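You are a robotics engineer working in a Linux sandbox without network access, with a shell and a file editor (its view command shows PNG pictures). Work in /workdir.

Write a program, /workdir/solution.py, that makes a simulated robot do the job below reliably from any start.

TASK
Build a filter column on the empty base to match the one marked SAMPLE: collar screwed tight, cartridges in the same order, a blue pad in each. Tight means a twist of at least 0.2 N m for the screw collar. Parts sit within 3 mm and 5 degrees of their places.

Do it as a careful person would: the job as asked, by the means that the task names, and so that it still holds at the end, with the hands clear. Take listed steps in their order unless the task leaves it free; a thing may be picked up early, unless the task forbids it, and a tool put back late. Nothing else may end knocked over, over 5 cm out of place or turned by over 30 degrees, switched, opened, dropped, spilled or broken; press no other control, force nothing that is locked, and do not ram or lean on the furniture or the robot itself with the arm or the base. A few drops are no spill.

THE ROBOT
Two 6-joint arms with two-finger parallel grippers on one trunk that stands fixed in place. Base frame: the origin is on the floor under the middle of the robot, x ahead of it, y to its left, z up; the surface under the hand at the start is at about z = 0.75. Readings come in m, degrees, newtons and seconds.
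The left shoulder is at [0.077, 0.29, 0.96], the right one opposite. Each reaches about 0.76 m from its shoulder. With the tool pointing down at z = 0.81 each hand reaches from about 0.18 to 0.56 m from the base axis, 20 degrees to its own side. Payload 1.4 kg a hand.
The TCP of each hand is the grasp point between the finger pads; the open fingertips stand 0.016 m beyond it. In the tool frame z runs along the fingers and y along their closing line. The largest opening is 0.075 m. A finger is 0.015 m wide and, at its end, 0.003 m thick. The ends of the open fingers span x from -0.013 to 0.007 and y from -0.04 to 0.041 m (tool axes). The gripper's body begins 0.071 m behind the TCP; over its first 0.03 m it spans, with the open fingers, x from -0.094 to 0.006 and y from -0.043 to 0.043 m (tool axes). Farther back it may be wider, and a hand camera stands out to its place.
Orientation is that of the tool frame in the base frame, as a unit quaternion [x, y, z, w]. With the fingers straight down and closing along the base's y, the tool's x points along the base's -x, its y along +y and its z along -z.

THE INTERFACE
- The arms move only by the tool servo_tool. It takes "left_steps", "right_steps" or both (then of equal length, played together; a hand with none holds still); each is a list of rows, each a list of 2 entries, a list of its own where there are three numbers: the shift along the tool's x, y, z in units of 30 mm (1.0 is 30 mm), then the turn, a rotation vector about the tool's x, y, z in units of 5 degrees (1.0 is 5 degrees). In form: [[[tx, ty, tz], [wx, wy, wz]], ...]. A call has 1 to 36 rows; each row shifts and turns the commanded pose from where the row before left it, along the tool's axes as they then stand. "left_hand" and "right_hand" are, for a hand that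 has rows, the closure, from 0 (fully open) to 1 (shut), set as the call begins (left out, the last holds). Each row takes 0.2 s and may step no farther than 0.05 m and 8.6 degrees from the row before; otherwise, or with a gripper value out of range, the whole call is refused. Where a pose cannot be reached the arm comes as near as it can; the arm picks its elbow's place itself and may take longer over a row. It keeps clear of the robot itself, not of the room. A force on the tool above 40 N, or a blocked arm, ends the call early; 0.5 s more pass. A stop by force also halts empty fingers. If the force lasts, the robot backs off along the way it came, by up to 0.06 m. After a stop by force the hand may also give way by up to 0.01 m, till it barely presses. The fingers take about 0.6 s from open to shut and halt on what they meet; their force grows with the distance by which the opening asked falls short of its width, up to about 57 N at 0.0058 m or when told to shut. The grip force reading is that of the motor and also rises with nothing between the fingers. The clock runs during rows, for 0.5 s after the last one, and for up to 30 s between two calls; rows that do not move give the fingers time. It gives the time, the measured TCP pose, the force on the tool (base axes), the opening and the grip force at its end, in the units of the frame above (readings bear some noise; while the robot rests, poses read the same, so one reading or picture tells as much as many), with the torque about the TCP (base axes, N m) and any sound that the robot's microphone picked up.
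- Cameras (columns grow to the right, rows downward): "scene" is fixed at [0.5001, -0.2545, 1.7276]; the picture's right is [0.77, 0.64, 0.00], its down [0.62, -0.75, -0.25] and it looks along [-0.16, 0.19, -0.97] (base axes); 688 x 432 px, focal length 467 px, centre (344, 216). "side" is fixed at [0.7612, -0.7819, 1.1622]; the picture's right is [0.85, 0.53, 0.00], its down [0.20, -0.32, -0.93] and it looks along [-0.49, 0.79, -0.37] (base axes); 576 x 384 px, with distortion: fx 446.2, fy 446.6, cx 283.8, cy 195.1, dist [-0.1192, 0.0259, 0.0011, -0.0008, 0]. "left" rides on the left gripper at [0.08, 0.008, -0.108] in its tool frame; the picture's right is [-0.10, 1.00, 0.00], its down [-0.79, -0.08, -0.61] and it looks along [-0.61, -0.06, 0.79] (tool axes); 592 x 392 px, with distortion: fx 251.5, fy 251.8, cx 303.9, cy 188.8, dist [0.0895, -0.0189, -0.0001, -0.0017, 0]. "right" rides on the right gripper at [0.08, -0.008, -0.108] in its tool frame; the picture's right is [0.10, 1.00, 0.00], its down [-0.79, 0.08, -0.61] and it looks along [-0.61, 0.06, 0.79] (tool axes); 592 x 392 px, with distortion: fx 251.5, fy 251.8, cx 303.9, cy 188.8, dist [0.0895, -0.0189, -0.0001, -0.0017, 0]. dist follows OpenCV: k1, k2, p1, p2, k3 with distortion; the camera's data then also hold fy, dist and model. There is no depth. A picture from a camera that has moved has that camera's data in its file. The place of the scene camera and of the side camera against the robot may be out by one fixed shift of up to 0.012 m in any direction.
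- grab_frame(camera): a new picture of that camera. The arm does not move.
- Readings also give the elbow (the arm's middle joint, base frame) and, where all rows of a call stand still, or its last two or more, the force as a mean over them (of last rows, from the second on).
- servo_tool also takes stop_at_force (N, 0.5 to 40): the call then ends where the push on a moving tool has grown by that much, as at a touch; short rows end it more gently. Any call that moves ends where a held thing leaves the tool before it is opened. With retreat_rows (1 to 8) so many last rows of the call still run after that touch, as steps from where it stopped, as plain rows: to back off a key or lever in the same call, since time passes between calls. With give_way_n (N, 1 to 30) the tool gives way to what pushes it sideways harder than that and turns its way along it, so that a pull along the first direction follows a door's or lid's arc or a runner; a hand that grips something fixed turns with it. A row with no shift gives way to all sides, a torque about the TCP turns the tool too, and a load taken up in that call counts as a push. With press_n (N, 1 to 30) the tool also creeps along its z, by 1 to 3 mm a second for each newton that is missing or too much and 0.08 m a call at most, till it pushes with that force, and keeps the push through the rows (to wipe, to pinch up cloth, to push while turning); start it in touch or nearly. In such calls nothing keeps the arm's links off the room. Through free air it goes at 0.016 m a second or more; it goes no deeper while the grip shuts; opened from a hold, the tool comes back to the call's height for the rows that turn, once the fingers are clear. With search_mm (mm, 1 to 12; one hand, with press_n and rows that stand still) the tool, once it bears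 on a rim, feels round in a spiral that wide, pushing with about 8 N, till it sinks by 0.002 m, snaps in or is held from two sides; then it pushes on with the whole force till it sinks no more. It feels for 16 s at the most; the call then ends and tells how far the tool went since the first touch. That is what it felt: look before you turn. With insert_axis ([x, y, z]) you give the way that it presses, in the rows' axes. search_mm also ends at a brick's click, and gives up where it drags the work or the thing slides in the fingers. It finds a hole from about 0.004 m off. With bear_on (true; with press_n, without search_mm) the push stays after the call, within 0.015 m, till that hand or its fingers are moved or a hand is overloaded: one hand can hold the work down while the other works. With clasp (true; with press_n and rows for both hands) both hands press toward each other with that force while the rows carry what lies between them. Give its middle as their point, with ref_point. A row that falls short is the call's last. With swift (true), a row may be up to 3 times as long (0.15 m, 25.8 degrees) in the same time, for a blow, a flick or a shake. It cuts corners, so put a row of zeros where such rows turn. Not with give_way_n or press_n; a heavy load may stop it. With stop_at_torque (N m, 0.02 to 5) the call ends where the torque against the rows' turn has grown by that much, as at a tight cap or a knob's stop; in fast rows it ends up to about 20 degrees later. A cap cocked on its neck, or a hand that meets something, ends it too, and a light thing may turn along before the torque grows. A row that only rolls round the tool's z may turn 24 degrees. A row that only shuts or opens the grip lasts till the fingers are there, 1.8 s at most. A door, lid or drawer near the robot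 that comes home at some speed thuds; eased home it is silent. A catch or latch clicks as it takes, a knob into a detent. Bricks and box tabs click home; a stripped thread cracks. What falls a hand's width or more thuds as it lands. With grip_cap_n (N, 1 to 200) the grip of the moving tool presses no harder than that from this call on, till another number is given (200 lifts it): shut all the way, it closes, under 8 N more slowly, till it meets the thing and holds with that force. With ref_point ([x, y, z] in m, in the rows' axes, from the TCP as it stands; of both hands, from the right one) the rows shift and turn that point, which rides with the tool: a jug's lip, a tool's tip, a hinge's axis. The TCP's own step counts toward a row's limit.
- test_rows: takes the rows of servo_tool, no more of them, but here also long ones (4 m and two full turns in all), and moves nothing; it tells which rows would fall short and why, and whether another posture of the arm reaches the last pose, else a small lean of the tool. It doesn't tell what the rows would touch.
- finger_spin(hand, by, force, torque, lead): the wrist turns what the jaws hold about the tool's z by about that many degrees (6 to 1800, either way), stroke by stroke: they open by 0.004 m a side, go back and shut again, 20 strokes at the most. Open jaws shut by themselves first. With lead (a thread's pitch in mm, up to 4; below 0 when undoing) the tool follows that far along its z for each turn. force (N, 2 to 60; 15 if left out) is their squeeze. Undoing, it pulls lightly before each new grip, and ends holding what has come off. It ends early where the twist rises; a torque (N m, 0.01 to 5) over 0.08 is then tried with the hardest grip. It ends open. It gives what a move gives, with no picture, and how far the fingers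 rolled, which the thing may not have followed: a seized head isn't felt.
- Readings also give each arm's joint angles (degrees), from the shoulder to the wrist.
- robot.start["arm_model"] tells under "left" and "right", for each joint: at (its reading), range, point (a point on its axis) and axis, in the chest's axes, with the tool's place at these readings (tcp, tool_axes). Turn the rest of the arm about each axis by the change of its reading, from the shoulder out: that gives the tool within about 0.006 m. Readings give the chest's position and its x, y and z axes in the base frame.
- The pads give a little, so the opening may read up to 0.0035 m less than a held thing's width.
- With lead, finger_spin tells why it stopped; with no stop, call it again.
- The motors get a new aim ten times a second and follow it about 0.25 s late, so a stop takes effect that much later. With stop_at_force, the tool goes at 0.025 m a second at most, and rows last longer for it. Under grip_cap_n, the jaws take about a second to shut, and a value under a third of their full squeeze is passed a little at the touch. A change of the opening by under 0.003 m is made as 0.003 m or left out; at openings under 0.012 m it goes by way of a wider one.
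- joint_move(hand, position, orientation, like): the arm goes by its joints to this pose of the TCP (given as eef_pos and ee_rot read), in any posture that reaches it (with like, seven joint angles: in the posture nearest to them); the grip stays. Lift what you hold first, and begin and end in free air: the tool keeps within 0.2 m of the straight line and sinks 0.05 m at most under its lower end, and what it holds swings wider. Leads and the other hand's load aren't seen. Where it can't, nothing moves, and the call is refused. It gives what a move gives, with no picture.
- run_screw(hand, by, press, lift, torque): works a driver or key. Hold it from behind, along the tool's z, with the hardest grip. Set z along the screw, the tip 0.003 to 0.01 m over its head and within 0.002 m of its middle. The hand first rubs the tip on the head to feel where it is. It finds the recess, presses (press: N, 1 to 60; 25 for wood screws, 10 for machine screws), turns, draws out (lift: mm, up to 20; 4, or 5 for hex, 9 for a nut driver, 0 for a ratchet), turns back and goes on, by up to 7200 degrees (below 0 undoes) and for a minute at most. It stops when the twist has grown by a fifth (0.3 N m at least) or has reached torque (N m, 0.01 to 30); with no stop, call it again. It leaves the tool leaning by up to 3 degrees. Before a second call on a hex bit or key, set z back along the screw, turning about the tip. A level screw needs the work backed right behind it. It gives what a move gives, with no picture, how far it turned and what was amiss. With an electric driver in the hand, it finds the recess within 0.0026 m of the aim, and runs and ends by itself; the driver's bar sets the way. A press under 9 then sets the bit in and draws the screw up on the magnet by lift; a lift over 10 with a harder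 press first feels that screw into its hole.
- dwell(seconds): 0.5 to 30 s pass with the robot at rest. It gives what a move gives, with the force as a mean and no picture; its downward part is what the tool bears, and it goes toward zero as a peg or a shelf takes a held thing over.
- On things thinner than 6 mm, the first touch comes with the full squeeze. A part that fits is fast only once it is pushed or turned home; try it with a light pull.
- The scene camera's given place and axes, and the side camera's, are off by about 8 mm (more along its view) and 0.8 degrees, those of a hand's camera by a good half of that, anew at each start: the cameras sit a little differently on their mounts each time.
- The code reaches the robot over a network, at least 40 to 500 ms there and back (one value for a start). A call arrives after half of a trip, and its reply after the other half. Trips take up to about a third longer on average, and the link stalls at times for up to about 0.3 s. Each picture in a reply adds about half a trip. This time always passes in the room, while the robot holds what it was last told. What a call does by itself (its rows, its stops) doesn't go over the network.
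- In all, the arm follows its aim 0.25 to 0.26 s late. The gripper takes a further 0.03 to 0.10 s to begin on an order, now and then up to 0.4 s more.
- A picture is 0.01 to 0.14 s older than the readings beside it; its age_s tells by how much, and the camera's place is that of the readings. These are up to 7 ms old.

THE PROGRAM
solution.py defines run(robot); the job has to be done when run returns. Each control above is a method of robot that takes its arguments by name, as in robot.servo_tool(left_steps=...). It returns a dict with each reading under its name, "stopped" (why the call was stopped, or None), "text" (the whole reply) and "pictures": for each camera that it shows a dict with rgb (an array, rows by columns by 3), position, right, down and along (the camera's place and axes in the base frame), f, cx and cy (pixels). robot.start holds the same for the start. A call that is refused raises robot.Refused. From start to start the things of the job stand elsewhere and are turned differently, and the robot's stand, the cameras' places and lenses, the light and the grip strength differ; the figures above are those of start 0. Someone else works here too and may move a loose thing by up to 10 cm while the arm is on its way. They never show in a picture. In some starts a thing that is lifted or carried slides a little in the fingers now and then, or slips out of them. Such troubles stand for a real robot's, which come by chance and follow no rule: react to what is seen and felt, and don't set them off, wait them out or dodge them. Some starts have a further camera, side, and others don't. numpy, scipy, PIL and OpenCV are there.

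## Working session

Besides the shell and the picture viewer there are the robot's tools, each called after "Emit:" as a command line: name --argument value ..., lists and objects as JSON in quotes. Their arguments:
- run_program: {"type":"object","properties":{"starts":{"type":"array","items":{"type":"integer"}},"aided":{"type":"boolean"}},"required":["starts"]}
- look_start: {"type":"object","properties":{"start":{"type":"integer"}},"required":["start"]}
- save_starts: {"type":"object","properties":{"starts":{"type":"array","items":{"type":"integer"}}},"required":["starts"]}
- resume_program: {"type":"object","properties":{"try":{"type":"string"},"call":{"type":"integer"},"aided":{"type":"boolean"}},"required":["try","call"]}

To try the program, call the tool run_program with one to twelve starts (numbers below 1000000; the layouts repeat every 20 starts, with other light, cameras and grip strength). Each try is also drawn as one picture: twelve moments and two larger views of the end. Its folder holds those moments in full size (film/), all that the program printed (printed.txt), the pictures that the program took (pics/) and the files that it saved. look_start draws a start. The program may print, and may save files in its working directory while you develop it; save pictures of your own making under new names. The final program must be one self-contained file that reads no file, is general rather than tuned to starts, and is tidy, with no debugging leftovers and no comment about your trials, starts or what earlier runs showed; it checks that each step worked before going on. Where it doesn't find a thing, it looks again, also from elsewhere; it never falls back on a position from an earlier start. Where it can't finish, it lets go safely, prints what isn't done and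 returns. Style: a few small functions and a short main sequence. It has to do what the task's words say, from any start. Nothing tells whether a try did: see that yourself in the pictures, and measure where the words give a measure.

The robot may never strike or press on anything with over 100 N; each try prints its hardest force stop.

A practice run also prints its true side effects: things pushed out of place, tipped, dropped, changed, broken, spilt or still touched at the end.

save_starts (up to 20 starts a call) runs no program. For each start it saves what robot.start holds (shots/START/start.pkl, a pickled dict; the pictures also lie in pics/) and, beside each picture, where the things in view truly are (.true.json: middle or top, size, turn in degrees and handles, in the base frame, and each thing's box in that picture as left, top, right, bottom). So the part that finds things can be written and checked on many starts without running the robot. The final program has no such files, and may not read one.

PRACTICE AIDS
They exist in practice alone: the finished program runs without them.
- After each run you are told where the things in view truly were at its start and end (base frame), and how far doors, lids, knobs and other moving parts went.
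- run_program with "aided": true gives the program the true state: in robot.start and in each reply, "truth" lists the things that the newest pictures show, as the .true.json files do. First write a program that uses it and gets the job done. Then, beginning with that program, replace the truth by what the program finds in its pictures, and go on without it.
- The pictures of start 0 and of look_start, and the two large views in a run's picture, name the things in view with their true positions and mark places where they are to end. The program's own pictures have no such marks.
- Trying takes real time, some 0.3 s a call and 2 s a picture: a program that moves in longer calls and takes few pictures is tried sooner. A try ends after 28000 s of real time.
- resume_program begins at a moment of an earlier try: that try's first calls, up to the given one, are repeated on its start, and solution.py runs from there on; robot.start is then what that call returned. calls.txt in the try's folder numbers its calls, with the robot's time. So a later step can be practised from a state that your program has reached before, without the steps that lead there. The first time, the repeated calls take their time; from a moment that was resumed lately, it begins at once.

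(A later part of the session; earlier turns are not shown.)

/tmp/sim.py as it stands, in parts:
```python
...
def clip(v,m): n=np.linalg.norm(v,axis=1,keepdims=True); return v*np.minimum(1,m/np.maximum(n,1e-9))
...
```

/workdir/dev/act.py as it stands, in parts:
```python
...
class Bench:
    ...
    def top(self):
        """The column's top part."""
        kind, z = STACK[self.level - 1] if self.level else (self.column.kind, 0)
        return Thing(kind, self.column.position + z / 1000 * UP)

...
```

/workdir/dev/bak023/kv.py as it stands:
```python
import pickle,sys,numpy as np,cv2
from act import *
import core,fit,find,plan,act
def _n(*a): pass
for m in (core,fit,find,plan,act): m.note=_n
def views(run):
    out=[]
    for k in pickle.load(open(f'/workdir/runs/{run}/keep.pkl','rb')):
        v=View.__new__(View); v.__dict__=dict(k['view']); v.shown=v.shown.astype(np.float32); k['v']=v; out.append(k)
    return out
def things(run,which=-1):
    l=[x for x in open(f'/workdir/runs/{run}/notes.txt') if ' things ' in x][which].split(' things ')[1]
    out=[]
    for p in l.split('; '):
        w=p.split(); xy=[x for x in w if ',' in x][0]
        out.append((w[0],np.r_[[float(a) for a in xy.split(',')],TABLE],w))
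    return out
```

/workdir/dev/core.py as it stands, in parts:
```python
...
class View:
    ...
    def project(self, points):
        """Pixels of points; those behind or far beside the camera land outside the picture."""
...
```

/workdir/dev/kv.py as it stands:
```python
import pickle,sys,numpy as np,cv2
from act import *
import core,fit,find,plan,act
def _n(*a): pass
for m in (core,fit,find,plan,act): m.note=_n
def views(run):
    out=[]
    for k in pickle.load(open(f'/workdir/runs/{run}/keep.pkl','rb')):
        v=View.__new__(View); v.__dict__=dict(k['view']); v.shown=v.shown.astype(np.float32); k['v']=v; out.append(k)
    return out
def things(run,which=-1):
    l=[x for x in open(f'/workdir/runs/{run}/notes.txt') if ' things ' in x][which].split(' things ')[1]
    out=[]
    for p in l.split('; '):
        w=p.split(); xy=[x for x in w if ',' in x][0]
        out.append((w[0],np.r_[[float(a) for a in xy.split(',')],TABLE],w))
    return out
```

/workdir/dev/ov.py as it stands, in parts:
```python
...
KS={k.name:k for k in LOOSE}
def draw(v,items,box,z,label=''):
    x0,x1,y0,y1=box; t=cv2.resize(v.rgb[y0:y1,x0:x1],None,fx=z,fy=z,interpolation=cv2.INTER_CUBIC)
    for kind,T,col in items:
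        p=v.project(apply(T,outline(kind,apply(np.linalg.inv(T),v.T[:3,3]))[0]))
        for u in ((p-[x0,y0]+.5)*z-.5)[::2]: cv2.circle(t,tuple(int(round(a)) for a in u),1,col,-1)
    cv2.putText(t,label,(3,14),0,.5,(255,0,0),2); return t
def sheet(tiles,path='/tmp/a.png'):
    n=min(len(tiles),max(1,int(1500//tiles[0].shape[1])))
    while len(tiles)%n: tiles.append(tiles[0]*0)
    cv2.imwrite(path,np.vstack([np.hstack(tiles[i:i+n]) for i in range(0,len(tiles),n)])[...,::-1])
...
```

Emit:
run_program --starts '[308,309,310,311,312,313,314,316,318,319]'

```text
start 308: the program ran to its end; ended at 979 s after 590 calls; force stops 0; side effects: none; picture: runs/052_start308/film.png
truly, at the start (base frame, m): column base middle [0.575, -0.149, 0.778], turned 90.0 degrees; quartz cartridge middle [0.408, -0.405, 0.772], turned -144.0 degrees; strainer pad middle [0.362, 0.052, 0.754], turned 22.0 degrees; carbon cartridge middle [0.495, -0.381, 0.772], turned 8.0 degrees; strainer pad middle [0.52, -0.059, 0.754], turned -9.0 degrees; porcelain cartridge middle [0.563, -0.337, 0.772], turned 18.0 degrees; strainer pad middle [0.429, 0.03, 0.754], turned 127.0 degrees; granite cartridge middle [0.382, -0.28, 0.772], turned -86.0 degrees; strainer pad middle [0.434, 0.16, 0.754], turned 59.0 degrees; filling hopper middle [0.594, 0.01, 0.769], turned 102.0 degrees; dust cover middle [0.428, -0.181, 0.762], turned -44.0 degrees; screw collar middle [0.424, -0.064, 0.761], turned 133.0 degrees; sample column middle [0.54, 0.195, 0.88], turned -87.0 degrees; porcelain sand sachet middle [0.675, -0.39, 0.758]; small bag middle [0.75, -0.267, 0.753], turned -94.0 degrees
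truly, at the end (base frame, m): column base middle [0.574, -0.149, 0.778], turned 90.0 degrees; quartz cartridge middle [0.574, -0.149, 0.832], turned -104.0 degrees; strainer pad middle [0.575, -0.148, 0.876], turned -8.0 degrees; carbon cartridge middle [0.574, -0.149, 0.868], turned 37.0 degrees; strainer pad middle [0.574, -0.15, 0.948], turned -19.0 degrees; porcelain cartridge middle [0.575, -0.149, 0.904], turned 37.0 degrees; strainer pad middle [0.575, -0.148, 0.84], turned 118.0 degrees; granite cartridge middle [0.574, -0.149, 0.94], turned -67.0 degrees; strainer pad middle [0.575, -0.149, 0.912], turned 29.0 degrees; filling hopper middle [0.574, -0.15, 0.973], turned 92.0 degrees; dust cover middle [0.575, -0.149, 0.997], turned -44.0 degrees; screw collar middle [0.574, -0.149, 0.807], turned -55.0 degrees; sample column middle [0.54, 0.195, 0.88], turned -87.0 degrees
truly, parts that move: lamp button slides from 0 (shut) to 3 (open) mm: -0 at the start, -0 to -0 on the way, -0 at the end; lamp head turns from 0 (shut) to 45 (open) degrees: -0 at the start, -0 to -0 on the way, -0 at the end
The column is built.

start 309: the program ran to its end; ended at 955 s after 547 calls; force stops 0; side effects: none; picture: runs/052_start309/film.png
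truly, at the start (base frame, m): column base middle [0.485, -0.095, 0.778], turned -86.0 degrees; quartz cartridge middle [0.474, -0.336, 0.772], turned -105.0 degrees; strainer pad middle [0.344, 0.097, 0.754], turned -26.0 degrees; carbon cartridge middle [0.38, -0.309, 0.772], turned -68.0 degrees; strainer pad middle [0.345, 0.269, 0.754], turned -5.0 degrees; porcelain cartridge middle [0.484, -0.45, 0.772], turned 15.0 degrees; strainer pad middle [0.452, 0.001, 0.754], turned -7.0 degrees; granite cartridge middle [0.371, -0.186, 0.772], turned -76.0 degrees; strainer pad middle [0.33, 0.215, 0.754], turned -82.0 degrees; filling hopper middle [0.525, 0.054, 0.769], turned -68.0 degrees; dust cover middle [0.482, -0.223, 0.762], turned -42.0 degrees; screw collar middle [0.38, -0.001, 0.761], turned -100.0 degrees; sample column middle [0.487, 0.175, 0.88], turned -76.0 degrees; porcelain sand sachet middle [0.625, -0.39, 0.758]; small bag middle [0.7, -0.267, 0.753], turned -94.0 degrees
truly, at the end (base frame, m): column base middle [0.482, -0.096, 0.778], turned -92.0 degrees; quartz cartridge middle [0.482, -0.096, 0.832], turned -75.0 degrees; strainer pad middle [0.482, -0.095, 0.876], turned -52.0 degrees; carbon cartridge middle [0.482, -0.096, 0.868], turned -39.0 degrees; strainer pad middle [0.482, -0.096, 0.948], turned -34.0 degrees; porcelain cartridge middle [0.482, -0.096, 0.904], turned 66.0 degrees; strainer pad middle [0.483, -0.096, 0.84], turned -38.0 degrees; granite cartridge middle [0.482, -0.096, 0.94], turned -66.0 degrees; strainer pad middle [0.483, -0.096, 0.912], turned -112.0 degrees; filling hopper middle [0.482, -0.096, 0.973], turned -68.0 degrees; dust cover middle [0.482, -0.096, 0.997], turned -23.0 degrees; screw collar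 middle [0.482, -0.096, 0.807], turned 68.0 degrees; sample column middle [0.487, 0.175, 0.88], turned -76.0 degrees; porcelain sand sachet middle [0.625, -0.39, 0.758]
truly, parts that move: lamp button slides from 0 (shut) to 3 (open) mm: -0 at the start, -0 to -0 on the way, -0 at the end; lamp head turns from 0 (shut) to 45 (open) degrees: -0 at the start, -0 to -0 on the way, -0 at the end
The column is built.

start 310: the program ran to its end; ended at 1026 s after 625 calls; force stops 0; side effects: none; picture: runs/052_start310/film.png
truly, at the start (base frame, m): column base middle [0.499, -0.016, 0.778], turned -3.0 degrees; quartz cartridge middle [0.463, -0.2, 0.772], turned 178.0 degrees; strainer pad middle [0.369, 0.357, 0.754], turned 46.0 degrees; carbon cartridge middle [0.392, -0.175, 0.772], turned 51.0 degrees; strainer pad middle [0.364, -0.015, 0.754], turned 124.0 degrees; porcelain cartridge middle [0.375, -0.291, 0.772], turned 154.0 degrees; strainer pad middle [0.646, 0.073, 0.754], turned -60.0 degrees; granite cartridge middle [0.47, -0.301, 0.772], turned 29.0 degrees; strainer pad middle [0.446, 0.102, 0.754], turned 4.0 degrees; filling hopper middle [0.517, 0.101, 0.769], turned -88.0 degrees; dust cover middle [0.351, -0.096, 0.762], turned -179.0 degrees; screw collar middle [0.366, 0.089, 0.761], turned 33.0 degrees; sample column middle [0.47, 0.297, 0.88], turned -90.0 degrees
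truly, at the end (base frame, m): column base middle [0.497, -0.015, 0.778], turned -3.0 degrees; quartz cartridge middle [0.497, -0.016, 0.832], turned -162.0 degrees; strainer pad middle [0.498, -0.017, 0.912], turned 10.0 degrees; carbon cartridge middle [0.498, -0.016, 0.868], turned 62.0 degrees; strainer pad middle [0.498, -0.017, 0.84], turned 110.0 degrees; porcelain cartridge middle [0.498, -0.016, 0.904], turned -176.0 degrees; strainer pad middle [0.497, -0.016, 0.948], turned -52.0 degrees; granite cartridge middle [0.498, -0.016, 0.94], turned 60.0 degrees; strainer pad middle [0.498, -0.015, 0.876], turned 3.0 degrees; filling hopper middle [0.497, -0.017, 0.973], turned -72.0 degrees; dust cover middle [0.497, -0.016, 0.997], turned 171.0 degrees; screw collar middle [0.497, -0.015, 0.807], turned -162.0 degrees; sample column middle [0.47, 0.297, 0.88], turned -90.0 degrees
truly, parts that move: lamp button slides from 0 (shut) to 3 (open) mm: -0 at the start, -0 to -0 on the way, -0 at the end; lamp head turns from 0 (shut) to 45 (open) degrees: -0 at the start, -0 to -0 on the way, -0 at the end
Mishap: the pad is not where it was.
The column is built.

start 311: the program ran to its end; ended at 1026 s after 652 calls; force stops 0; side effects: none; picture: runs/052_start311/film.png
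truly, at the start (base frame, m): column base middle [0.55, -0.161, 0.778], turned -45.0 degrees; quartz cartridge middle [0.406, -0.35, 0.772], turned 81.0 degrees; strainer pad middle [0.623, -0.001, 0.754], turned 133.0 degrees; carbon cartridge middle [0.398, -0.136, 0.772], turned -118.0 degrees; strainer pad middle [0.394, 0.155, 0.754], turned 29.0 degrees; porcelain cartridge middle [0.467, -0.043, 0.772], turned -107.0 degrees; strainer pad middle [0.424, 0.078, 0.754], turned -24.0 degrees; granite cartridge middle [0.532, -0.336, 0.772], turned -53.0 degrees; strainer pad middle [0.51, 0.251, 0.754], turned -58.0 degrees; filling hopper middle [0.521, 0.049, 0.769], turned -99.0 degrees; dust cover middle [0.395, -0.271, 0.762], turned -167.0 degrees; screw collar middle [0.386, -0.021, 0.761], turned -13.0 degrees; sample column middle [0.545, 0.155, 0.88], turned -90.0 degrees; porcelain sand sachet middle [0.675, -0.39, 0.758]
truly, at the end (base frame, m): column base middle [0.552, -0.162, 0.778], turned -49.0 degrees; quartz cartridge middle [0.551, -0.162, 0.832], turned 111.0 degrees; strainer pad middle [0.551, -0.162, 0.912], turned 112.0 degrees; carbon cartridge middle [0.551, -0.163, 0.868], turned -140.0 degrees; strainer pad middle [0.551, -0.162, 0.876], turned -12.0 degrees; porcelain cartridge middle [0.551, -0.162, 0.904], turned -127.0 degrees; strainer pad middle [0.551, -0.163, 0.84], turned -69.0 degrees; granite cartridge middle [0.551, -0.162, 0.94], turned -30.0 degrees; strainer pad middle [0.55, -0.162, 0.948], turned -79.0 degrees; filling hopper middle [0.55, -0.162, 0.973], turned -138.0 degrees; dust cover middle [0.551, -0.162, 0.997], turned -147.0 degrees; screw collar middle [0.552, -0.162, 0.807], turned 167.0 degrees
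truly, parts that move: lamp button slides from 0 (shut) to 3 (open) mm: -0 at the start, -0 to -0 on the way, -0 at the end; lamp head turns from 0 (shut) to 45 (open) degrees: -0 at the start, -0 to -0 on the way, -0 at the end
The column is built.

start 312: the program ran to its end; ended at 1345 s after 730 calls; force stops 0; side effects: none; picture: runs/052_start312/film.png
truly, at the start (base frame, m): column base middle [0.589, -0.092, 0.778], turned -69.0 degrees; quartz cartridge middle [0.377, -0.324, 0.772], turned -178.0 degrees; strainer pad middle [0.495, 0.054, 0.754], turned 20.0 degrees; carbon cartridge middle [0.38, -0.221, 0.772], turned 102.0 degrees; strainer pad middle [0.362, 0.341, 0.754], turned -33.0 degrees; porcelain cartridge middle [0.524, -0.227, 0.772], turned 128.0 degrees; strainer pad middle [0.568, 0.129, 0.754], turned 63.0 degrees; granite cartridge middle [0.449, -0.16, 0.772], turned -116.0 degrees; strainer pad middle [0.374, 0.279, 0.754], turned -17.0 degrees; filling hopper middle [0.484, 0.138, 0.769], turned -104.0 degrees; dust cover middle [0.455, -0.061, 0.762], turned 5.0 degrees; screw collar middle [0.381, 0.052, 0.761], turned 69.0 degrees; sample column middle [0.488, 0.272, 0.88], turned -70.0 degrees
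truly, at the end (base frame, m): column base middle [0.589, -0.091, 0.778], turned -70.0 degrees; quartz cartridge middle [0.588, -0.092, 0.832], turned -158.0 degrees; strainer pad middle [0.589, -0.092, 0.876], turned -1.0 degrees; carbon cartridge middle [0.589, -0.092, 0.868], turned 112.0 degrees; strainer pad middle [0.588, -0.093, 0.84], turned -83.0 degrees; porcelain cartridge middle [0.589, -0.091, 0.904], turned 138.0 degrees; strainer pad middle [0.589, -0.091, 0.948], turned 22.0 degrees; granite cartridge middle [0.588, -0.092, 0.94], turned -115.0 degrees; strainer pad middle [0.589, -0.091, 0.912], turned -58.0 degrees; filling hopper middle [0.589, -0.092, 0.973], turned -135.0 degrees; dust cover middle [0.589, -0.092, 0.997], turned -6.0 degrees; screw collar middle [0.589, -0.091, 0.807], turned -137.0 degrees; sample column middle [0.488, 0.272, 0.88], turned -70.0 degrees
truly, parts that move: lamp button slides from 0 (shut) to 3 (open) mm: -0 at the start, -0 to -0 on the way, -0 at the end; lamp head turns from 0 (shut) to 45 (open) degrees: -0 at the start, -0 to -0 on the way, -0 at the end
Mishap: the collar is not where it was.
The column is built.

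start 313: the program ran to its end; ended at 962 s after 604 calls; force stops 0; side effects: none; picture: runs/052_start313/film.png
truly, at the start (base frame, m): column base middle [0.54, -0.172, 0.778], turned -91.0 degrees; quartz cartridge middle [0.555, -0.376, 0.772], turned 121.0 degrees; strainer pad middle [0.382, -0.112, 0.754], turned 3.0 degrees; carbon cartridge middle [0.419, -0.385, 0.772], turned -166.0 degrees; strainer pad middle [0.456, 0.21, 0.754], turned -17.0 degrees; porcelain cartridge middle [0.428, -0.302, 0.772], turned -94.0 degrees; strainer pad middle [0.391, 0.134, 0.754], turned -116.0 degrees; granite cartridge middle [0.506, -0.455, 0.772], turned -126.0 degrees; strainer pad middle [0.637, -0.145, 0.754], turned -85.0 degrees; filling hopper middle [0.533, -0.3, 0.769], turned 178.0 degrees; dust cover middle [0.423, -0.193, 0.762], turned -102.0 degrees; screw collar middle [0.475, -0.049, 0.761], turned -146.0 degrees; sample column middle [0.511, 0.088, 0.88], turned -93.0 degrees
truly, at the end (base frame, m): column base middle [0.54, -0.173, 0.778], turned -92.0 degrees; quartz cartridge middle [0.54, -0.173, 0.832], turned -179.0 degrees; strainer pad middle [0.54, -0.173, 0.84], turned -7.0 degrees; carbon cartridge middle [0.54, -0.173, 0.868], turned -135.0 degrees; strainer pad middle [0.54, -0.173, 0.948], turned -42.0 degrees; porcelain cartridge middle [0.541, -0.173, 0.904], turned -74.0 degrees; strainer pad middle [0.541, -0.173, 0.876], turned -147.0 degrees; granite cartridge middle [0.541, -0.173, 0.94], turned -87.0 degrees; strainer pad middle [0.54, -0.173, 0.912], turned -59.0 degrees; filling hopper middle [0.54, -0.173, 0.973], turned -162.0 degrees; dust cover middle [0.54, -0.173, 0.997],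 turned -102.0 degrees; screw collar middle [0.54, -0.173, 0.807], turned 49.0 degrees
truly, parts that move: lamp button slides from 0 (shut) to 3 (open) mm: -0 at the start, -0 to -0 on the way, -0 at the end; lamp head turns from 0 (shut) to 45 (open) degrees: -0 at the start, -0 to -0 on the way, -0 at the end
The column is built.

start 314: the program ran to its end; ended at 1407 s after 768 calls; force stops 0; side effects: none; picture: runs/052_start314/film.png
truly, at the start (base frame, m): column base middle [0.587, 0.05, 0.778], turned 71.0 degrees; quartz cartridge middle [0.414, -0.195, 0.772], turned 172.0 degrees; strainer pad middle [0.466, 0.144, 0.754], turned 51.0 degrees; carbon cartridge middle [0.424, -0.086, 0.772], turned 143.0 degrees; strainer pad middle [0.411, 0.296, 0.754], turned 88.0 degrees; porcelain cartridge middle [0.522, -0.112, 0.772], turned 94.0 degrees; strainer pad middle [0.387, 0.085, 0.754], turned -126.0 degrees; granite cartridge middle [0.496, -0.292, 0.772], turned 13.0 degrees; strainer pad middle [0.416, 0.222, 0.754], turned -69.0 degrees; filling hopper middle [0.572, 0.183, 0.769], turned 159.0 degrees; dust cover middle [0.527, -0.182, 0.762], turned 86.0 degrees; screw collar middle [0.448, 0.012, 0.761], turned -7.0 degrees; sample column middle [0.543, 0.302, 0.88], turned -92.0 degrees; porcelain sand sachet middle [0.675, -0.24, 0.758]
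truly, at the end (base frame, m): column base middle [0.587, 0.05, 0.778], turned 70.0 degrees; quartz cartridge middle [0.586, 0.05, 0.832], turned -178.0 degrees; strainer pad middle [0.587, 0.051, 0.948], turned 41.0 degrees; carbon cartridge middle [0.586, 0.05, 0.868], turned 143.0 degrees; strainer pad middle [0.585, 0.05, 0.876], turned 57.0 degrees; porcelain cartridge middle [0.587, 0.051, 0.904], turned 84.0 degrees; strainer pad middle [0.586, 0.051, 0.912], turned -125.0 degrees; granite cartridge middle [0.587, 0.051, 0.94], turned 44.0 degrees; strainer pad middle [0.586, 0.05, 0.84], turned -88.0 degrees; filling hopper middle [0.588, 0.051, 0.973], turned 119.0 degrees; dust cover middle [0.589, 0.05, 1.0], turned 107.0 degrees; screw collar middle [0.587, 0.05, 0.807], turned -152.0 degrees; sample column middle [0.543, 0.302, 0.88], turned -92.0 degrees
truly, parts that move: lamp button slides from 0 (shut) to 3 (open) mm: -0 at the start, -0 to -0 on the way, -0 at the end; lamp head turns from 0 (shut) to 45 (open) degrees: -0 at the start, -0 to -0 on the way, -0 at the end
Mishap: the collar is not where it was.
Mishap: the cover does not sit in its place.
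The column is built.

start 316: the program ran to its end; ended at 994 s after 576 calls; force stops 0; side effects: none; picture: runs/052_start316/film.png
truly, at the start (base frame, m): column base middle [0.495, -0.159, 0.778], turned -69.0 degrees; quartz cartridge middle [0.511, -0.463, 0.772], turned -136.0 degrees; strainer pad middle [0.63, -0.079, 0.754], turned -86.0 degrees; carbon cartridge middle [0.543, -0.301, 0.772], turned 104.0 degrees; strainer pad middle [0.394, 0.069, 0.754], turned 48.0 degrees; porcelain cartridge middle [0.452, -0.039, 0.772], turned -31.0 degrees; strainer pad middle [0.65, -0.237, 0.754], turned 177.0 degrees; granite cartridge middle [0.469, -0.334, 0.772], turned 174.0 degrees; strainer pad middle [0.467, 0.041, 0.754], turned 93.0 degrees; filling hopper middle [0.525, -0.035, 0.769], turned -90.0 degrees; dust cover middle [0.362, -0.149, 0.762], turned 10.0 degrees; screw collar middle [0.374, -0.034, 0.761], turned 163.0 degrees; sample column middle [0.521, 0.151, 0.88], turned -78.0 degrees
truly, at the end (base frame, m): column base middle [0.496, -0.159, 0.778], turned -70.0 degrees; quartz cartridge middle [0.495, -0.159, 0.832], turned -97.0 degrees; strainer pad middle [0.494, -0.16, 0.84], turned -125.0 degrees; carbon cartridge middle [0.496, -0.159, 0.868], turned 124.0 degrees; strainer pad middle [0.496, -0.16, 0.876], turned 17.0 degrees; porcelain cartridge middle [0.496, -0.159, 0.904], turned -39.0 degrees; strainer pad middle [0.496, -0.158, 0.948], turned -172.0 degrees; granite cartridge middle [0.496, -0.159, 0.94], turned -167.0 degrees; strainer pad middle [0.496, -0.159, 0.912], turned 64.0 degrees; filling hopper middle [0.496, -0.159, 0.973], turned -99.0 degrees; dust cover middle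 [0.496, -0.159, 0.997], turned -1.0 degrees; screw collar middle [0.496, -0.159, 0.807], turned -13.0 degrees
truly, parts that move: lamp button slides from 0 (shut) to 3 (open) mm: -0 at the start, -0 to -0 on the way, -0 at the end; lamp head turns from 0 (shut) to 45 (open) degrees: -0 at the start, -0 to -0 on the way, -0 at the end
The column is built.

start 318: the program ran to its end; ended at 1061 s after 596 calls; force stops 0; side effects: none; picture: runs/052_start318/film.png
truly, at the start (base frame, m): column base middle [0.514, -0.101, 0.778], turned -98.0 degrees; quartz cartridge middle [0.431, -0.405, 0.772], turned -29.0 degrees; strainer pad middle [0.605, 0.052, 0.754], turned 163.0 degrees; carbon cartridge middle [0.41, 0.039, 0.772], turned -111.0 degrees; strainer pad middle [0.43, 0.13, 0.754], turned -145.0 degrees; porcelain cartridge middle [0.495, -0.28, 0.772], turned -9.0 degrees; strainer pad middle [0.645, -0.137, 0.754], turned -92.0 degrees; granite cartridge middle [0.515, -0.417, 0.772], turned -10.0 degrees; strainer pad middle [0.506, 0.251, 0.754], turned -149.0 degrees; filling hopper middle [0.594, -0.242, 0.769], turned 18.0 degrees; dust cover middle [0.375, -0.138, 0.762], turned -141.0 degrees; screw collar middle [0.381, -0.237, 0.761], turned 171.0 degrees; sample column middle [0.537, 0.153, 0.88], turned -91.0 degrees; porcelain sand sachet middle [0.675, -0.39, 0.758]
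truly, at the end (base frame, m): column base middle [0.514, -0.101, 0.778], turned -99.0 degrees; quartz cartridge middle [0.514, -0.101, 0.832], turned 10.0 degrees; strainer pad middle [0.513, -0.101, 0.948], turned 156.0 degrees; carbon cartridge middle [0.514, -0.101, 0.868], turned -130.0 degrees; strainer pad middle [0.514, -0.102, 0.876], turned -153.0 degrees; porcelain cartridge middle [0.514, -0.102, 0.904], turned 13.0 degrees; strainer pad middle [0.513, -0.101, 0.912], turned -92.0 degrees; granite cartridge middle [0.514, -0.101, 0.94], turned 20.0 degrees; strainer pad middle [0.513, -0.101, 0.84], turned -160.0 degrees; filling hopper middle [0.513, -0.101, 0.973], turned 28.0 degrees; dust cover middle [0.512, -0.101, 0.997], turned -150.0 degrees; screw collar middle [0.514, -0.101, 0.807], turned 6.0 degrees
truly, parts that move: lamp button slides from 0 (shut) to 3 (open) mm: -0 at the start, -0 to -0 on the way, -0 at the end; lamp head turns from 0 (shut) to 45 (open) degrees: -0 at the start, -0 to -0 on the way, -0 at the end
The column is built.

start 319: the program ran to its end; ended at 1163 s after 618 calls; force stops 0; side effects: none; picture: runs/052_start319/film.png
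truly, at the start (base frame, m): column base middle [0.513, -0.119, 0.778], turned -92.0 degrees; quartz cartridge middle [0.417, -0.385, 0.772], turned 173.0 degrees; strainer pad middle [0.343, 0.09, 0.754], turned -93.0 degrees; carbon cartridge middle [0.503, -0.409, 0.772], turned 20.0 degrees; strainer pad middle [0.438, 0.073, 0.754], turned 75.0 degrees; porcelain cartridge middle [0.467, -0.274, 0.772], turned 149.0 degrees; strainer pad middle [0.579, 0.063, 0.754], turned 132.0 degrees; granite cartridge middle [0.355, -0.216, 0.772], turned 171.0 degrees; strainer pad middle [0.38, 0.192, 0.754], turned 17.0 degrees; filling hopper middle [0.447, -0.012, 0.769], turned 157.0 degrees; dust cover middle [0.349, -0.121, 0.762], turned -4.0 degrees; screw collar middle [0.342, -0.018, 0.761], turned -117.0 degrees; sample column middle [0.489, 0.174, 0.88], turned -84.0 degrees; porcelain sand sachet middle [0.625, -0.39, 0.758]; small bag middle [0.7, -0.267, 0.753], turned -94.0 degrees
truly, at the end (base frame, m): column base middle [0.514, -0.119, 0.778], turned -94.0 degrees; quartz cartridge middle [0.514, -0.12, 0.832], turned -157.0 degrees; strainer pad middle [0.515, -0.12, 0.84], turned -123.0 degrees; carbon cartridge middle [0.515, -0.12, 0.868], turned 55.0 degrees; strainer pad middle [0.516, -0.12, 0.876], turned 32.0 degrees; porcelain cartridge middle [0.514, -0.12, 0.904], turned 168.0 degrees; strainer pad middle [0.513, -0.121, 0.948], turned 151.0 degrees; granite cartridge middle [0.514, -0.12, 0.94], turned 170.0 degrees; strainer pad middle [0.514, -0.119, 0.912], turned -35.0 degrees; filling hopper middle [0.514, -0.12, 0.973], turned 140.0 degrees; dust cover middle [0.514, -0.119, 0.997], turned -15.0 degrees; screw collar middle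 [0.514, -0.119, 0.807], turned 34.0 degrees; sample column middle [0.489, 0.174, 0.88], turned -84.0 degrees; porcelain sand sachet middle [0.625, -0.39, 0.758]
truly, parts that move: lamp button slides from 0 (shut) to 3 (open) mm: -0 at the start, -0 to -0 on the way, -0 at the end; lamp head turns from 0 (shut) to 45 (open) degrees: -0 at the start, -0 to -0 on the way, -0 at the end
Mishap: the cartridge is not where it was.
The column is built.
```

```bash
cd /workdir/dev; grep -v "   d \|refind" ../runs/052_start314/notes.txt | tail -45; echo; for s in 308 309 310 311 312 313 314 316 318 319; do echo -n "$s: "; grep "eased\|too low" ../runs/052_start$s/notes.txt | awk '{printf "%s %s %s| ", $2,$3,$4}'; echo; done; ls ../runs/052_start314/pics | tail -30 | grep png
```

```text
[620]  over 2.07 [ 0.26 -0.04  0.  ] [-2.74  0.44 -3.53]
[628]  at [-1.1  -0.25 -1.42] [ 0.15  0.08 -0.26]
[631]   hold hopper 56.6 [23.24  0.43 26.57] 2.39 2.67 [-1.6   0.    1.03] 0.5 [0.57]
[633]   look False 7 [0. 0. 0.]
[633]   hold hopper 56.6 [23.49  0.43 24.68] 2.07 2.07 [-0.   -0.   -1.36] -0.0 
[633]   top cartridge 1.38 [-1.2   0.35  0.  ]
[634]   line [-2.08  1.07 -6.39]
[635]   look False 7 [0. 0. 0.]
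[635]   hold hopper 56.6 [24.54  0.43 25.54] 2.41 2.41 [0.   0.   1.41] 0.0 
[635]   top cartridge 1.38 [0.77 0.16 0.  ]
[635]   lean [-0.32  1.57 -0.  ]
[656]  insert (0.5, 1.2) [ 0.94 -1.6  -7.39] depth 7.5 [ 1.38 -0.71] [-3.5, 1.4, 2.1]
[661]   look False 7 [ 0.  0. -0.]
[661]  sits hopper 2.34 0.23 False False [ 0.08 -1.53 -0.01] [ 1.4  -0.33]
[661] fetch cover None [ 0.52 -0.18  0.75] left cost 3.2 yaw -50 pitch 50.0 False 1146.4
[664]  confirm cover None True [2.01] [-0.68 -1.03  0.  ]
[666]  over 1.42 [ 0.32 -0.48  0.  ] [-3.8   5.29 -7.9 ]
[673]  at [-1.08  0.61 -3.71] [ 0.02  0.53 -0.15]
[676]   hold cover 14.6 [13.78  0.43 20.94] 1.28 1.57 [-0.27 -0.    1.04] 1.6 [0.33]
[678]   look False 10 [-0. -0.  0.]
[678]   hold cover 14.6 [13.16  0.43 20.07] 1.03 1.31 [-2.35 -0.   -1.87] 5.5 
[678]   top hopper 2.08 [ 4.68 -3.27  0.  ]
[679]   line [-1.41  0.71 -6.87]
[680]   look False 10 [ 0.  0. -0.]
[680]   hold cover 14.6 [16.09  0.43 19.41] 1.40 1.40 [0.   0.   0.01] 0.0 
[680]   top hopper 1.47 [ 2.54 -0.09  0.  ]
[680]   lean [-0. -0. -0.]
[701]  insert (0.5, 1.2) [ 0.87  1.07 -5.45] depth 5.5 [ 0.84 -0.58] [-2.4, 0.8, 1.4]
[706]   look False 10 [ 0. -0.  0.]
[706]  sits cover 1.49 -0.04 False True [-7.1   2.77  3.03] [-3.43  1.18]
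[709]   look False 10 [ 0.  0. -0.]
[709]  sits cover 1.27 -0.05 False True [-3.21  2.44 -0.01] [-1.76  1.31]
[713]   look False 10 [0. 0. 0.]
[713]  sits cover 1.37 -0.05 False True [-0.76  1.15  0.52] [-5.66 -1.15]
[717]   look False 10 [-0.  0. -0.]
[717]  sits cover 1.34 -0.05 False True [-1.97  2.83 -1.67] [-2.6   1.31]
[717] TROUBLE the cover does not sit in its place
[739]  track False [0.58 0.05 0.75] [0.58 0.05 0.75] 0.687777507366732 1.1989170012930108
[754]   look False 3 [0. 0. 0.]
[757]   look False 3 [ 0. -0.  0.]
[760]   look False 3 [ 0. -0.  0.]
[760]  sits cover 1.40 -0.05 False False [ 0.33 -0.13  1.84] [-2.47  0.23]
[764]   sync [-0.05 -0.08  0.39 -0.12 -0.08 -0.05] None
[768] done 1407.2
[768] cpu 196

308: eased 35.1 | eased 35.4 | eased 35.4 | eased 35.4 | 
309: eased 35.8 | eased 36.0 | eased 35.6 | eased 35.8 | 
310: eased 35.8 | eased 35.8 | eased 35.6 | eased 36.1 | 
311: too low -4.0| eased 31.6 | eased 35.0 | eased 36.0 | eased 35.3 | 
312: too low -2.1| eased 35.5 | eased 35.5 | eased 35.8 | eased 35.5 | 
313: eased 35.7 | eased 35.1 | too low -2.1| eased 35.3 | too low -2.1| eased 35.7 | 
314: too low -2.8| eased 32.2 | too low -3.2| eased 35.0 | eased 35.5 | eased 35.5 | 
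316: eased 35.3 | eased 35.8 | eased 35.3 | eased 35.8 | 
318: eased 35.0 | eased 35.2 | eased 35.0 | eased 35.0 | 
319: eased 35.5 | too low -4.3| eased 35.2 | too low -3.2| eased 35.8 | eased 34.9 | 
782_scene.png
784_right.png
786_right.png
788_right.png
790_right.png
792_right.png
794_right.png
797_left.png
799_left.png
801_left.png
804_left.png
807_left.png
810_right.png
813_left.png
816_right.png
```

View /workdir/runs/052_start314/film.png

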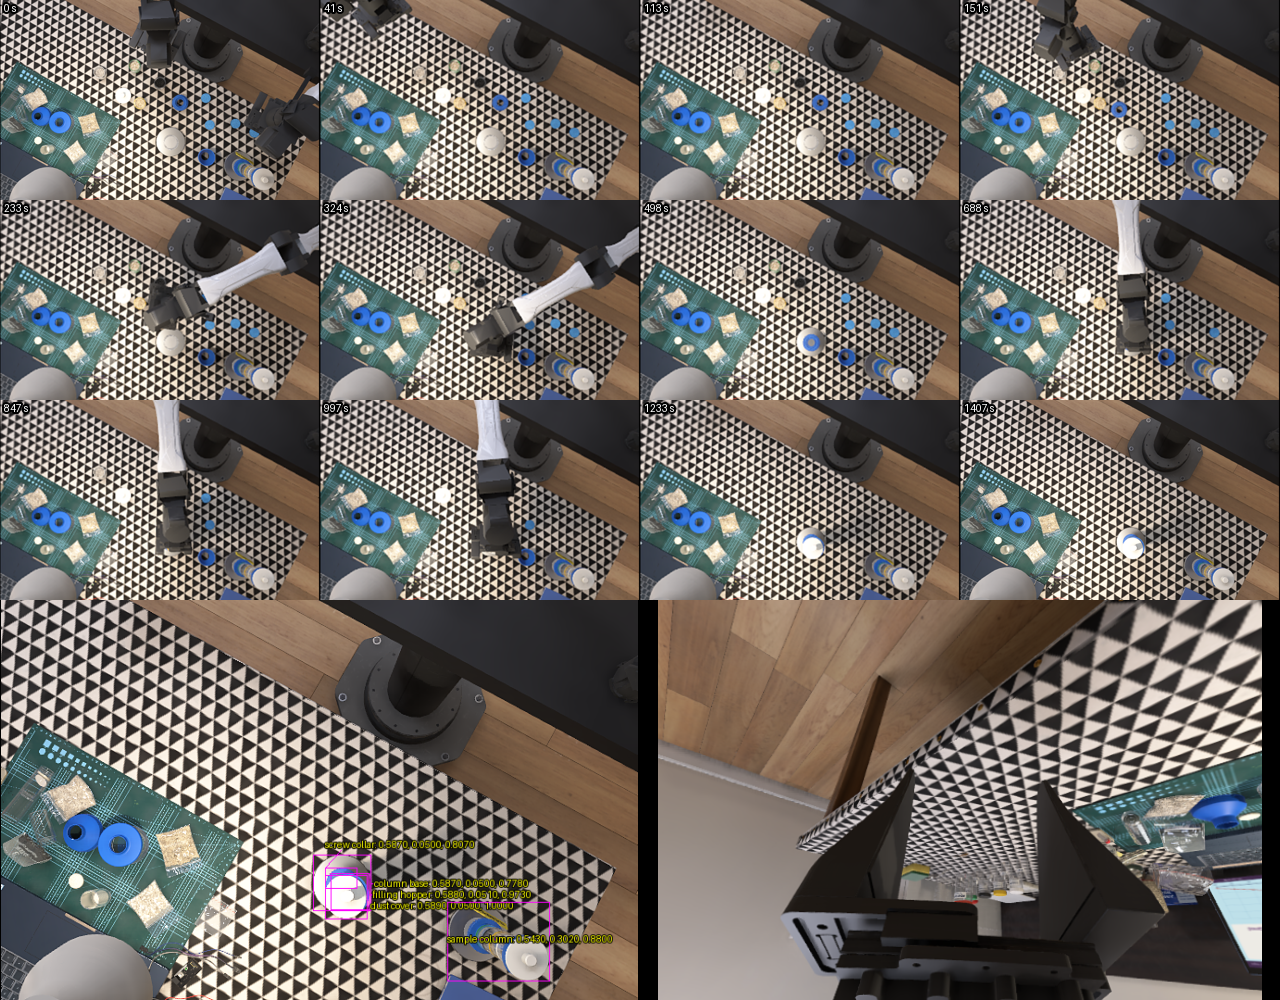

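```bash
cd /workdir/dev; ls ../runs/052_start314/pics | grep png | tail -26 | tr '\n' ' '; cat ov.py; for s in 311 314 319; do grep -B9 -A4 "too low" ../runs/052_start$s/notes.txt; echo; done
```

```text
688_left.png 714_left.png 717_left.png 719_left.png 730_left.png 732_left.png 734_left.png 760_left.png 763_right.png 768_left.png 772_right.png 782_scene.png 784_right.png 786_right.png 788_right.png 790_right.png 792_right.png 794_right.png 797_left.png 799_left.png 801_left.png 804_left.png 807_left.png 810_right.png 813_left.png 816_right.png """ov.py RUN calls [zoom] [x0,x1,y0,y1]: held part (red) and column top (green) drawn over views"""
from kv import *
import sys
KS={k.name:k for k in LOOSE}
def draw(v,items,box,z,label=''):
    x0,x1,y0,y1=box; t=cv2.resize(v.rgb[y0:y1,x0:x1],None,fx=z,fy=z,interpolation=cv2.INTER_CUBIC)
    for kind,T,col in items:
        p=v.project(apply(T,outline(kind,apply(np.linalg.inv(T),v.T[:3,3]))[0]))
        for u in ((p-[x0,y0]+.5)*z-.5)[::2]: cv2.circle(t,tuple(int(round(a)) for a in u),1,col,-1)
    cv2.putText(t,label,(3,14),0,.5,(255,0,0),2); return t
def sheet(tiles,path='/tmp/a.png'):
    n=min(len(tiles),max(1,int(1500//tiles[0].shape[1])))
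    while len(tiles)%n: tiles.append(tiles[0]*0)
    cv2.imwrite(path,np.vstack([np.hstack(tiles[i:i+n]) for i in range(0,len(tiles),n)])[...,::-1])
if __name__=='__main__':
    K={k['call']:k for k in views(sys.argv[1])}; z=float(sys.argv[3]) if len(sys.argv)>3 else 3; tiles=[]
    box=list(map(int,sys.argv[4].split(','))) if len(sys.argv)>4 else (240,370,30,230)
    for c in map(int,sys.argv[2].split(',')):
        k=K[min(K,key=lambda x:abs(x-c))]; v=k['v']; items=[]
        if k['held']: items.append((KS[k['held']],v.tool@k['hold'],(255,0,0)))
        if k['level']: kind,h=STACK[k['level']-1]; items.append((kind,pose(position=k['column']+h/1000*UP),(0,255,0)))
        tiles.append(draw(v,items,box,z,str(k['call'])))
    sheet(tiles)
[264]   top cartridge 1.77 [0.46 0.16 0.  ]
[265]   line [-2.65 -1.95 -8.07]
[266]   hold pad 29.1 [ 4.12  0.77 19.97] 1.81 1.81 [ 0.   -0.    0.33] 0.0 
[266]    refind True 0.3
[266]   top cartridge 1.76 [0.15 0.17 0.  ]
[266]   lean [ 0.61  0.33 -0.  ]
[275]    d 5.7 0.7 0.0 0.73 9
[276]    d 5.4 0.2 0.0 1.56 9
[277]    d -2.4 1.5 -2.1 1.16 9
[277]   too low -4.0
[278]  insert (0.5, 1.2) [-0.99 -0.79 -3.12] depth -1.6 [ 1.28 -0.02] [2.4, -0.7, -1.8]
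[280]   eased 31.6
[283]   shut 13.6
[284]  sits pad 1.75 0.12 True False [ 1.87  0.44 -2.09] [ 0.05 -0.3 ]

[350]   top cartridge 1.55 [0.44 0.26 0.  ]
[350]   lean [ 0.82  0.35 -0.  ]
[351]    d 14.5 0.3 0.0 1.19 1
[357]    d 12.8 0.5 0.0 1.27 6
[359]    d 11.8 0.2 0.0 1.34 7
[361]    d 9.2 0.3 0.0 1.25 8
[362]    d 7.8 0.5 0.0 1.59 8
[363]    d 7.1 0.3 0.0 1.75 8
[364]    d 0.7 0.8 -1.1 1.45 8
[364]   too low -2.8
[365]  insert (0.5, 1.2) [ 0.41 -0.21 -0.51] depth -3.5 [0.25 0.45] [7.9, 5.7, -1.1]
[367]   eased 32.2
[370]   shut 14.4
[371]  sits pad 1.61 0.15 True False [ 0.53  0.84 -0.69] [1.04 0.56]
--
[433]    refind True 0.3
[433]   top cartridge 0.98 [-0.19  0.16  0.  ]
[433]   lean [-0.08 -0.4  -0.  ]
[434]    d 12.2 0.3 0.0 1.23 1
[435]    d 9.7 0.3 0.0 1.47 1
[437]    d 2.2 0.5 0.0 1.06 2
[439]    d 2.0 0.5 0.0 1.16 3
[440]    d 1.8 0.6 -0.3 1.44 3
[441]    d -2.2 0.6 -0.5 1.22 3
[441]   too low -3.2
[442]  insert (0.5, 1.2) [ 0.2   0.55 -3.34] depth -1.0 [ 1.26 -0.38] [3.6, -2.4, -2.0]
[444]   eased 35.0
[447]   shut 15.1
[448]  sits pad 1.71 0.15 True False [ 0.   -0.5  -0.63] [ 1.11 -1.58]

[359]    refind True 0.0
[359]   top cartridge 1.33 [-0.02 -0.1   0.  ]
[359]   lean [ 0.17 -0.18 -0.  ]
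[365]    d 14.7 0.1 0.0 -1.06 6
[366]    d 14.8 0.6 0.0 1.54 6
[367]    d 11.3 0.1 0.0 1.63 6
[368]    d 5.7 0.2 0.0 1.43 6
[369]    d 5.5 0.2 0.0 1.59 6
[370]    d -0.5 0.6 -0.1 1.06 6
[370]   too low -4.3
[371]  insert (0.5, 1.2) [ 0.27  0.84 -0.36] depth -3.8 [0.99 0.7 ] [6.4, 1.7, -0.6]
[373]   eased 35.2
[376]   shut 16.3
[377]  sits pad 1.71 0.16 True False [ 2.84  0.21 -1.62] [ 0.19 -0.32]
--
[433]   line [-0.61 -1.15 -4.26]
[434]   hold pad 29.8 [ 3.65 -0.25 17.5 ] 2.61 2.61 [-0.    0.    0.07] 0.0 
[434]    refind True -0.0
[434]   top cartridge 1.60 [0.1  0.01 0.  ]
[434]   lean [ 0.55 -0.1  -0.  ]
[436]    d 6.8 0.3 0.0 0.67 2
[437]    d 6.2 0.2 0.0 1.24 2
[438]    d 5.7 0.2 0.0 1.35 2
[440]    d 1.5 0.4 0.0 0.75 3
[440]   too low -3.2
[441]  insert (0.5, 1.2) [ 1.14 -0.6   1.16] depth -4.8 [0.86 0.11] [-1.8, -0.8, -1.8]
[443]   eased 35.8
[446]   shut 14.7
[447]  sits pad 1.72 0.16 True False [ 1.68  1.39 -1.66] [ 0.06 -1.76]
```

```bash
cd /workdir/dev; python - <<'P'
from ov import *
K={k['call']:k for k in views('052_start314')}
tiles=[]
for c in (676,678,680,706,709,713,717,754,757,760):
    k=K[c]; v=k['v']; top=np.array([0.588,0.051,0.992])
    u=v.project(top[None])[0].round().astype(int) if c>680 else np.array([300,125])
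    x0,y0=np.clip(u[0]-70,0,592-140),np.clip(u[1]-60,0,392-120)
    items=[(KS[k['held']],v.tool@k['hold'],(255,0,0))] if k['held'] else []
    tiles.append(draw(v,items,(x0,x0+140,y0,y0+120),2.6,str(c)))
sheet(tiles)
P
cat ../runs/04[0-9]_*/notes.txt ../runs/052*/notes.txt ../runs/03[5-9]_*/notes.txt 2>/dev/null | grep " line \[" | sed 's/.*\[//; s/\]//' | awk '{print $3}' | sort -n | awk '{a[NR]=$1} END{print NR, a[1],a[2],a[3],a[int(NR*.01)],a[int(NR*.05)],a[int(NR/2)],a[NR]}'
for s in 308 309 310 311 312 313 314 316 318 319; do grep -B2 "eased" ../runs/052_start$s/notes.txt | grep insert | sed 's/.*) \[//; s/\[ *[-0-9. ]*\] \[.*//' | tr '\n' '|'; echo; done
```

```text
859 -11.41 -10.84 -10.45 -9.17 -7.46 -4.26 4.75
0.77 0.45 1.88] depth -2.2 |0.89 0.91 3.44] depth -4.0 | 1.21 -0.18  2.98] depth -3.3 | 0.47 -0.27  1.08] depth -1.7 |
1.37 0.32 3.83] depth -3.2 |0.39 0.51 1.87] depth -3.6 |1.02 0.21 4.65] depth -4.5 |0.83 0.23 5.28] depth -4.6 |
 0.81 -0.57  0.11] depth -1.8 |1.05 0.99 5.37] depth -4.8 |1.09 0.09 5.31] depth -5.1 | 0.14 -0.38  2.82] depth -4.0 |
-0.99 -0.79 -3.12] depth -1.6 | 0.11 -0.42  1.86] depth -3.1 |0.15 0.43 2.2 ] depth -2.7 | 0.26 -0.23  3.6 ] depth -3.3 |
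 1.05 -0.46  0.56] depth -2.9 |0.64 0.03 2.66] depth -2.9 | 1.43 -0.33  4.84] depth -4.6 | 0.79 -0.11  1.26] depth -2.6 |
 0.54 -0.27  0.66] depth -2.7 |0.94 0.21 4.63] depth -4.1 | 0.28  0.49 -0.15] depth -2.3 | 0.27 -0.53  1.49] depth -4.1 |
 0.41 -0.21 -0.51] depth -3.5 | 0.2   0.55 -3.34] depth -1.0 |-0.17 -0.38  1.06] depth -2.7 | 0.46 -0.87  2.81] depth -4.2 |
0.42 0.02 0.22] depth -1.2 |0.75 0.5  2.93] depth -2.8 |0.47 0.55 3.25] depth -3.8 |0.42 0.78 1.62] depth -2.6 |
 0.33 -0.11  2.22] depth -2.8 |0.68 0.8  1.85] depth -3.6 |0.36 0.45 2.78] depth -2.9 |-0.25  0.71  4.07] depth -3.4 |
1.12 0.64 3.61] depth -3.1 | 0.27  0.84 -0.36] depth -3.8 | 1.14 -0.6   1.16] depth -4.8 | 0.56 -0.04  5.43] depth -5.1 |
```

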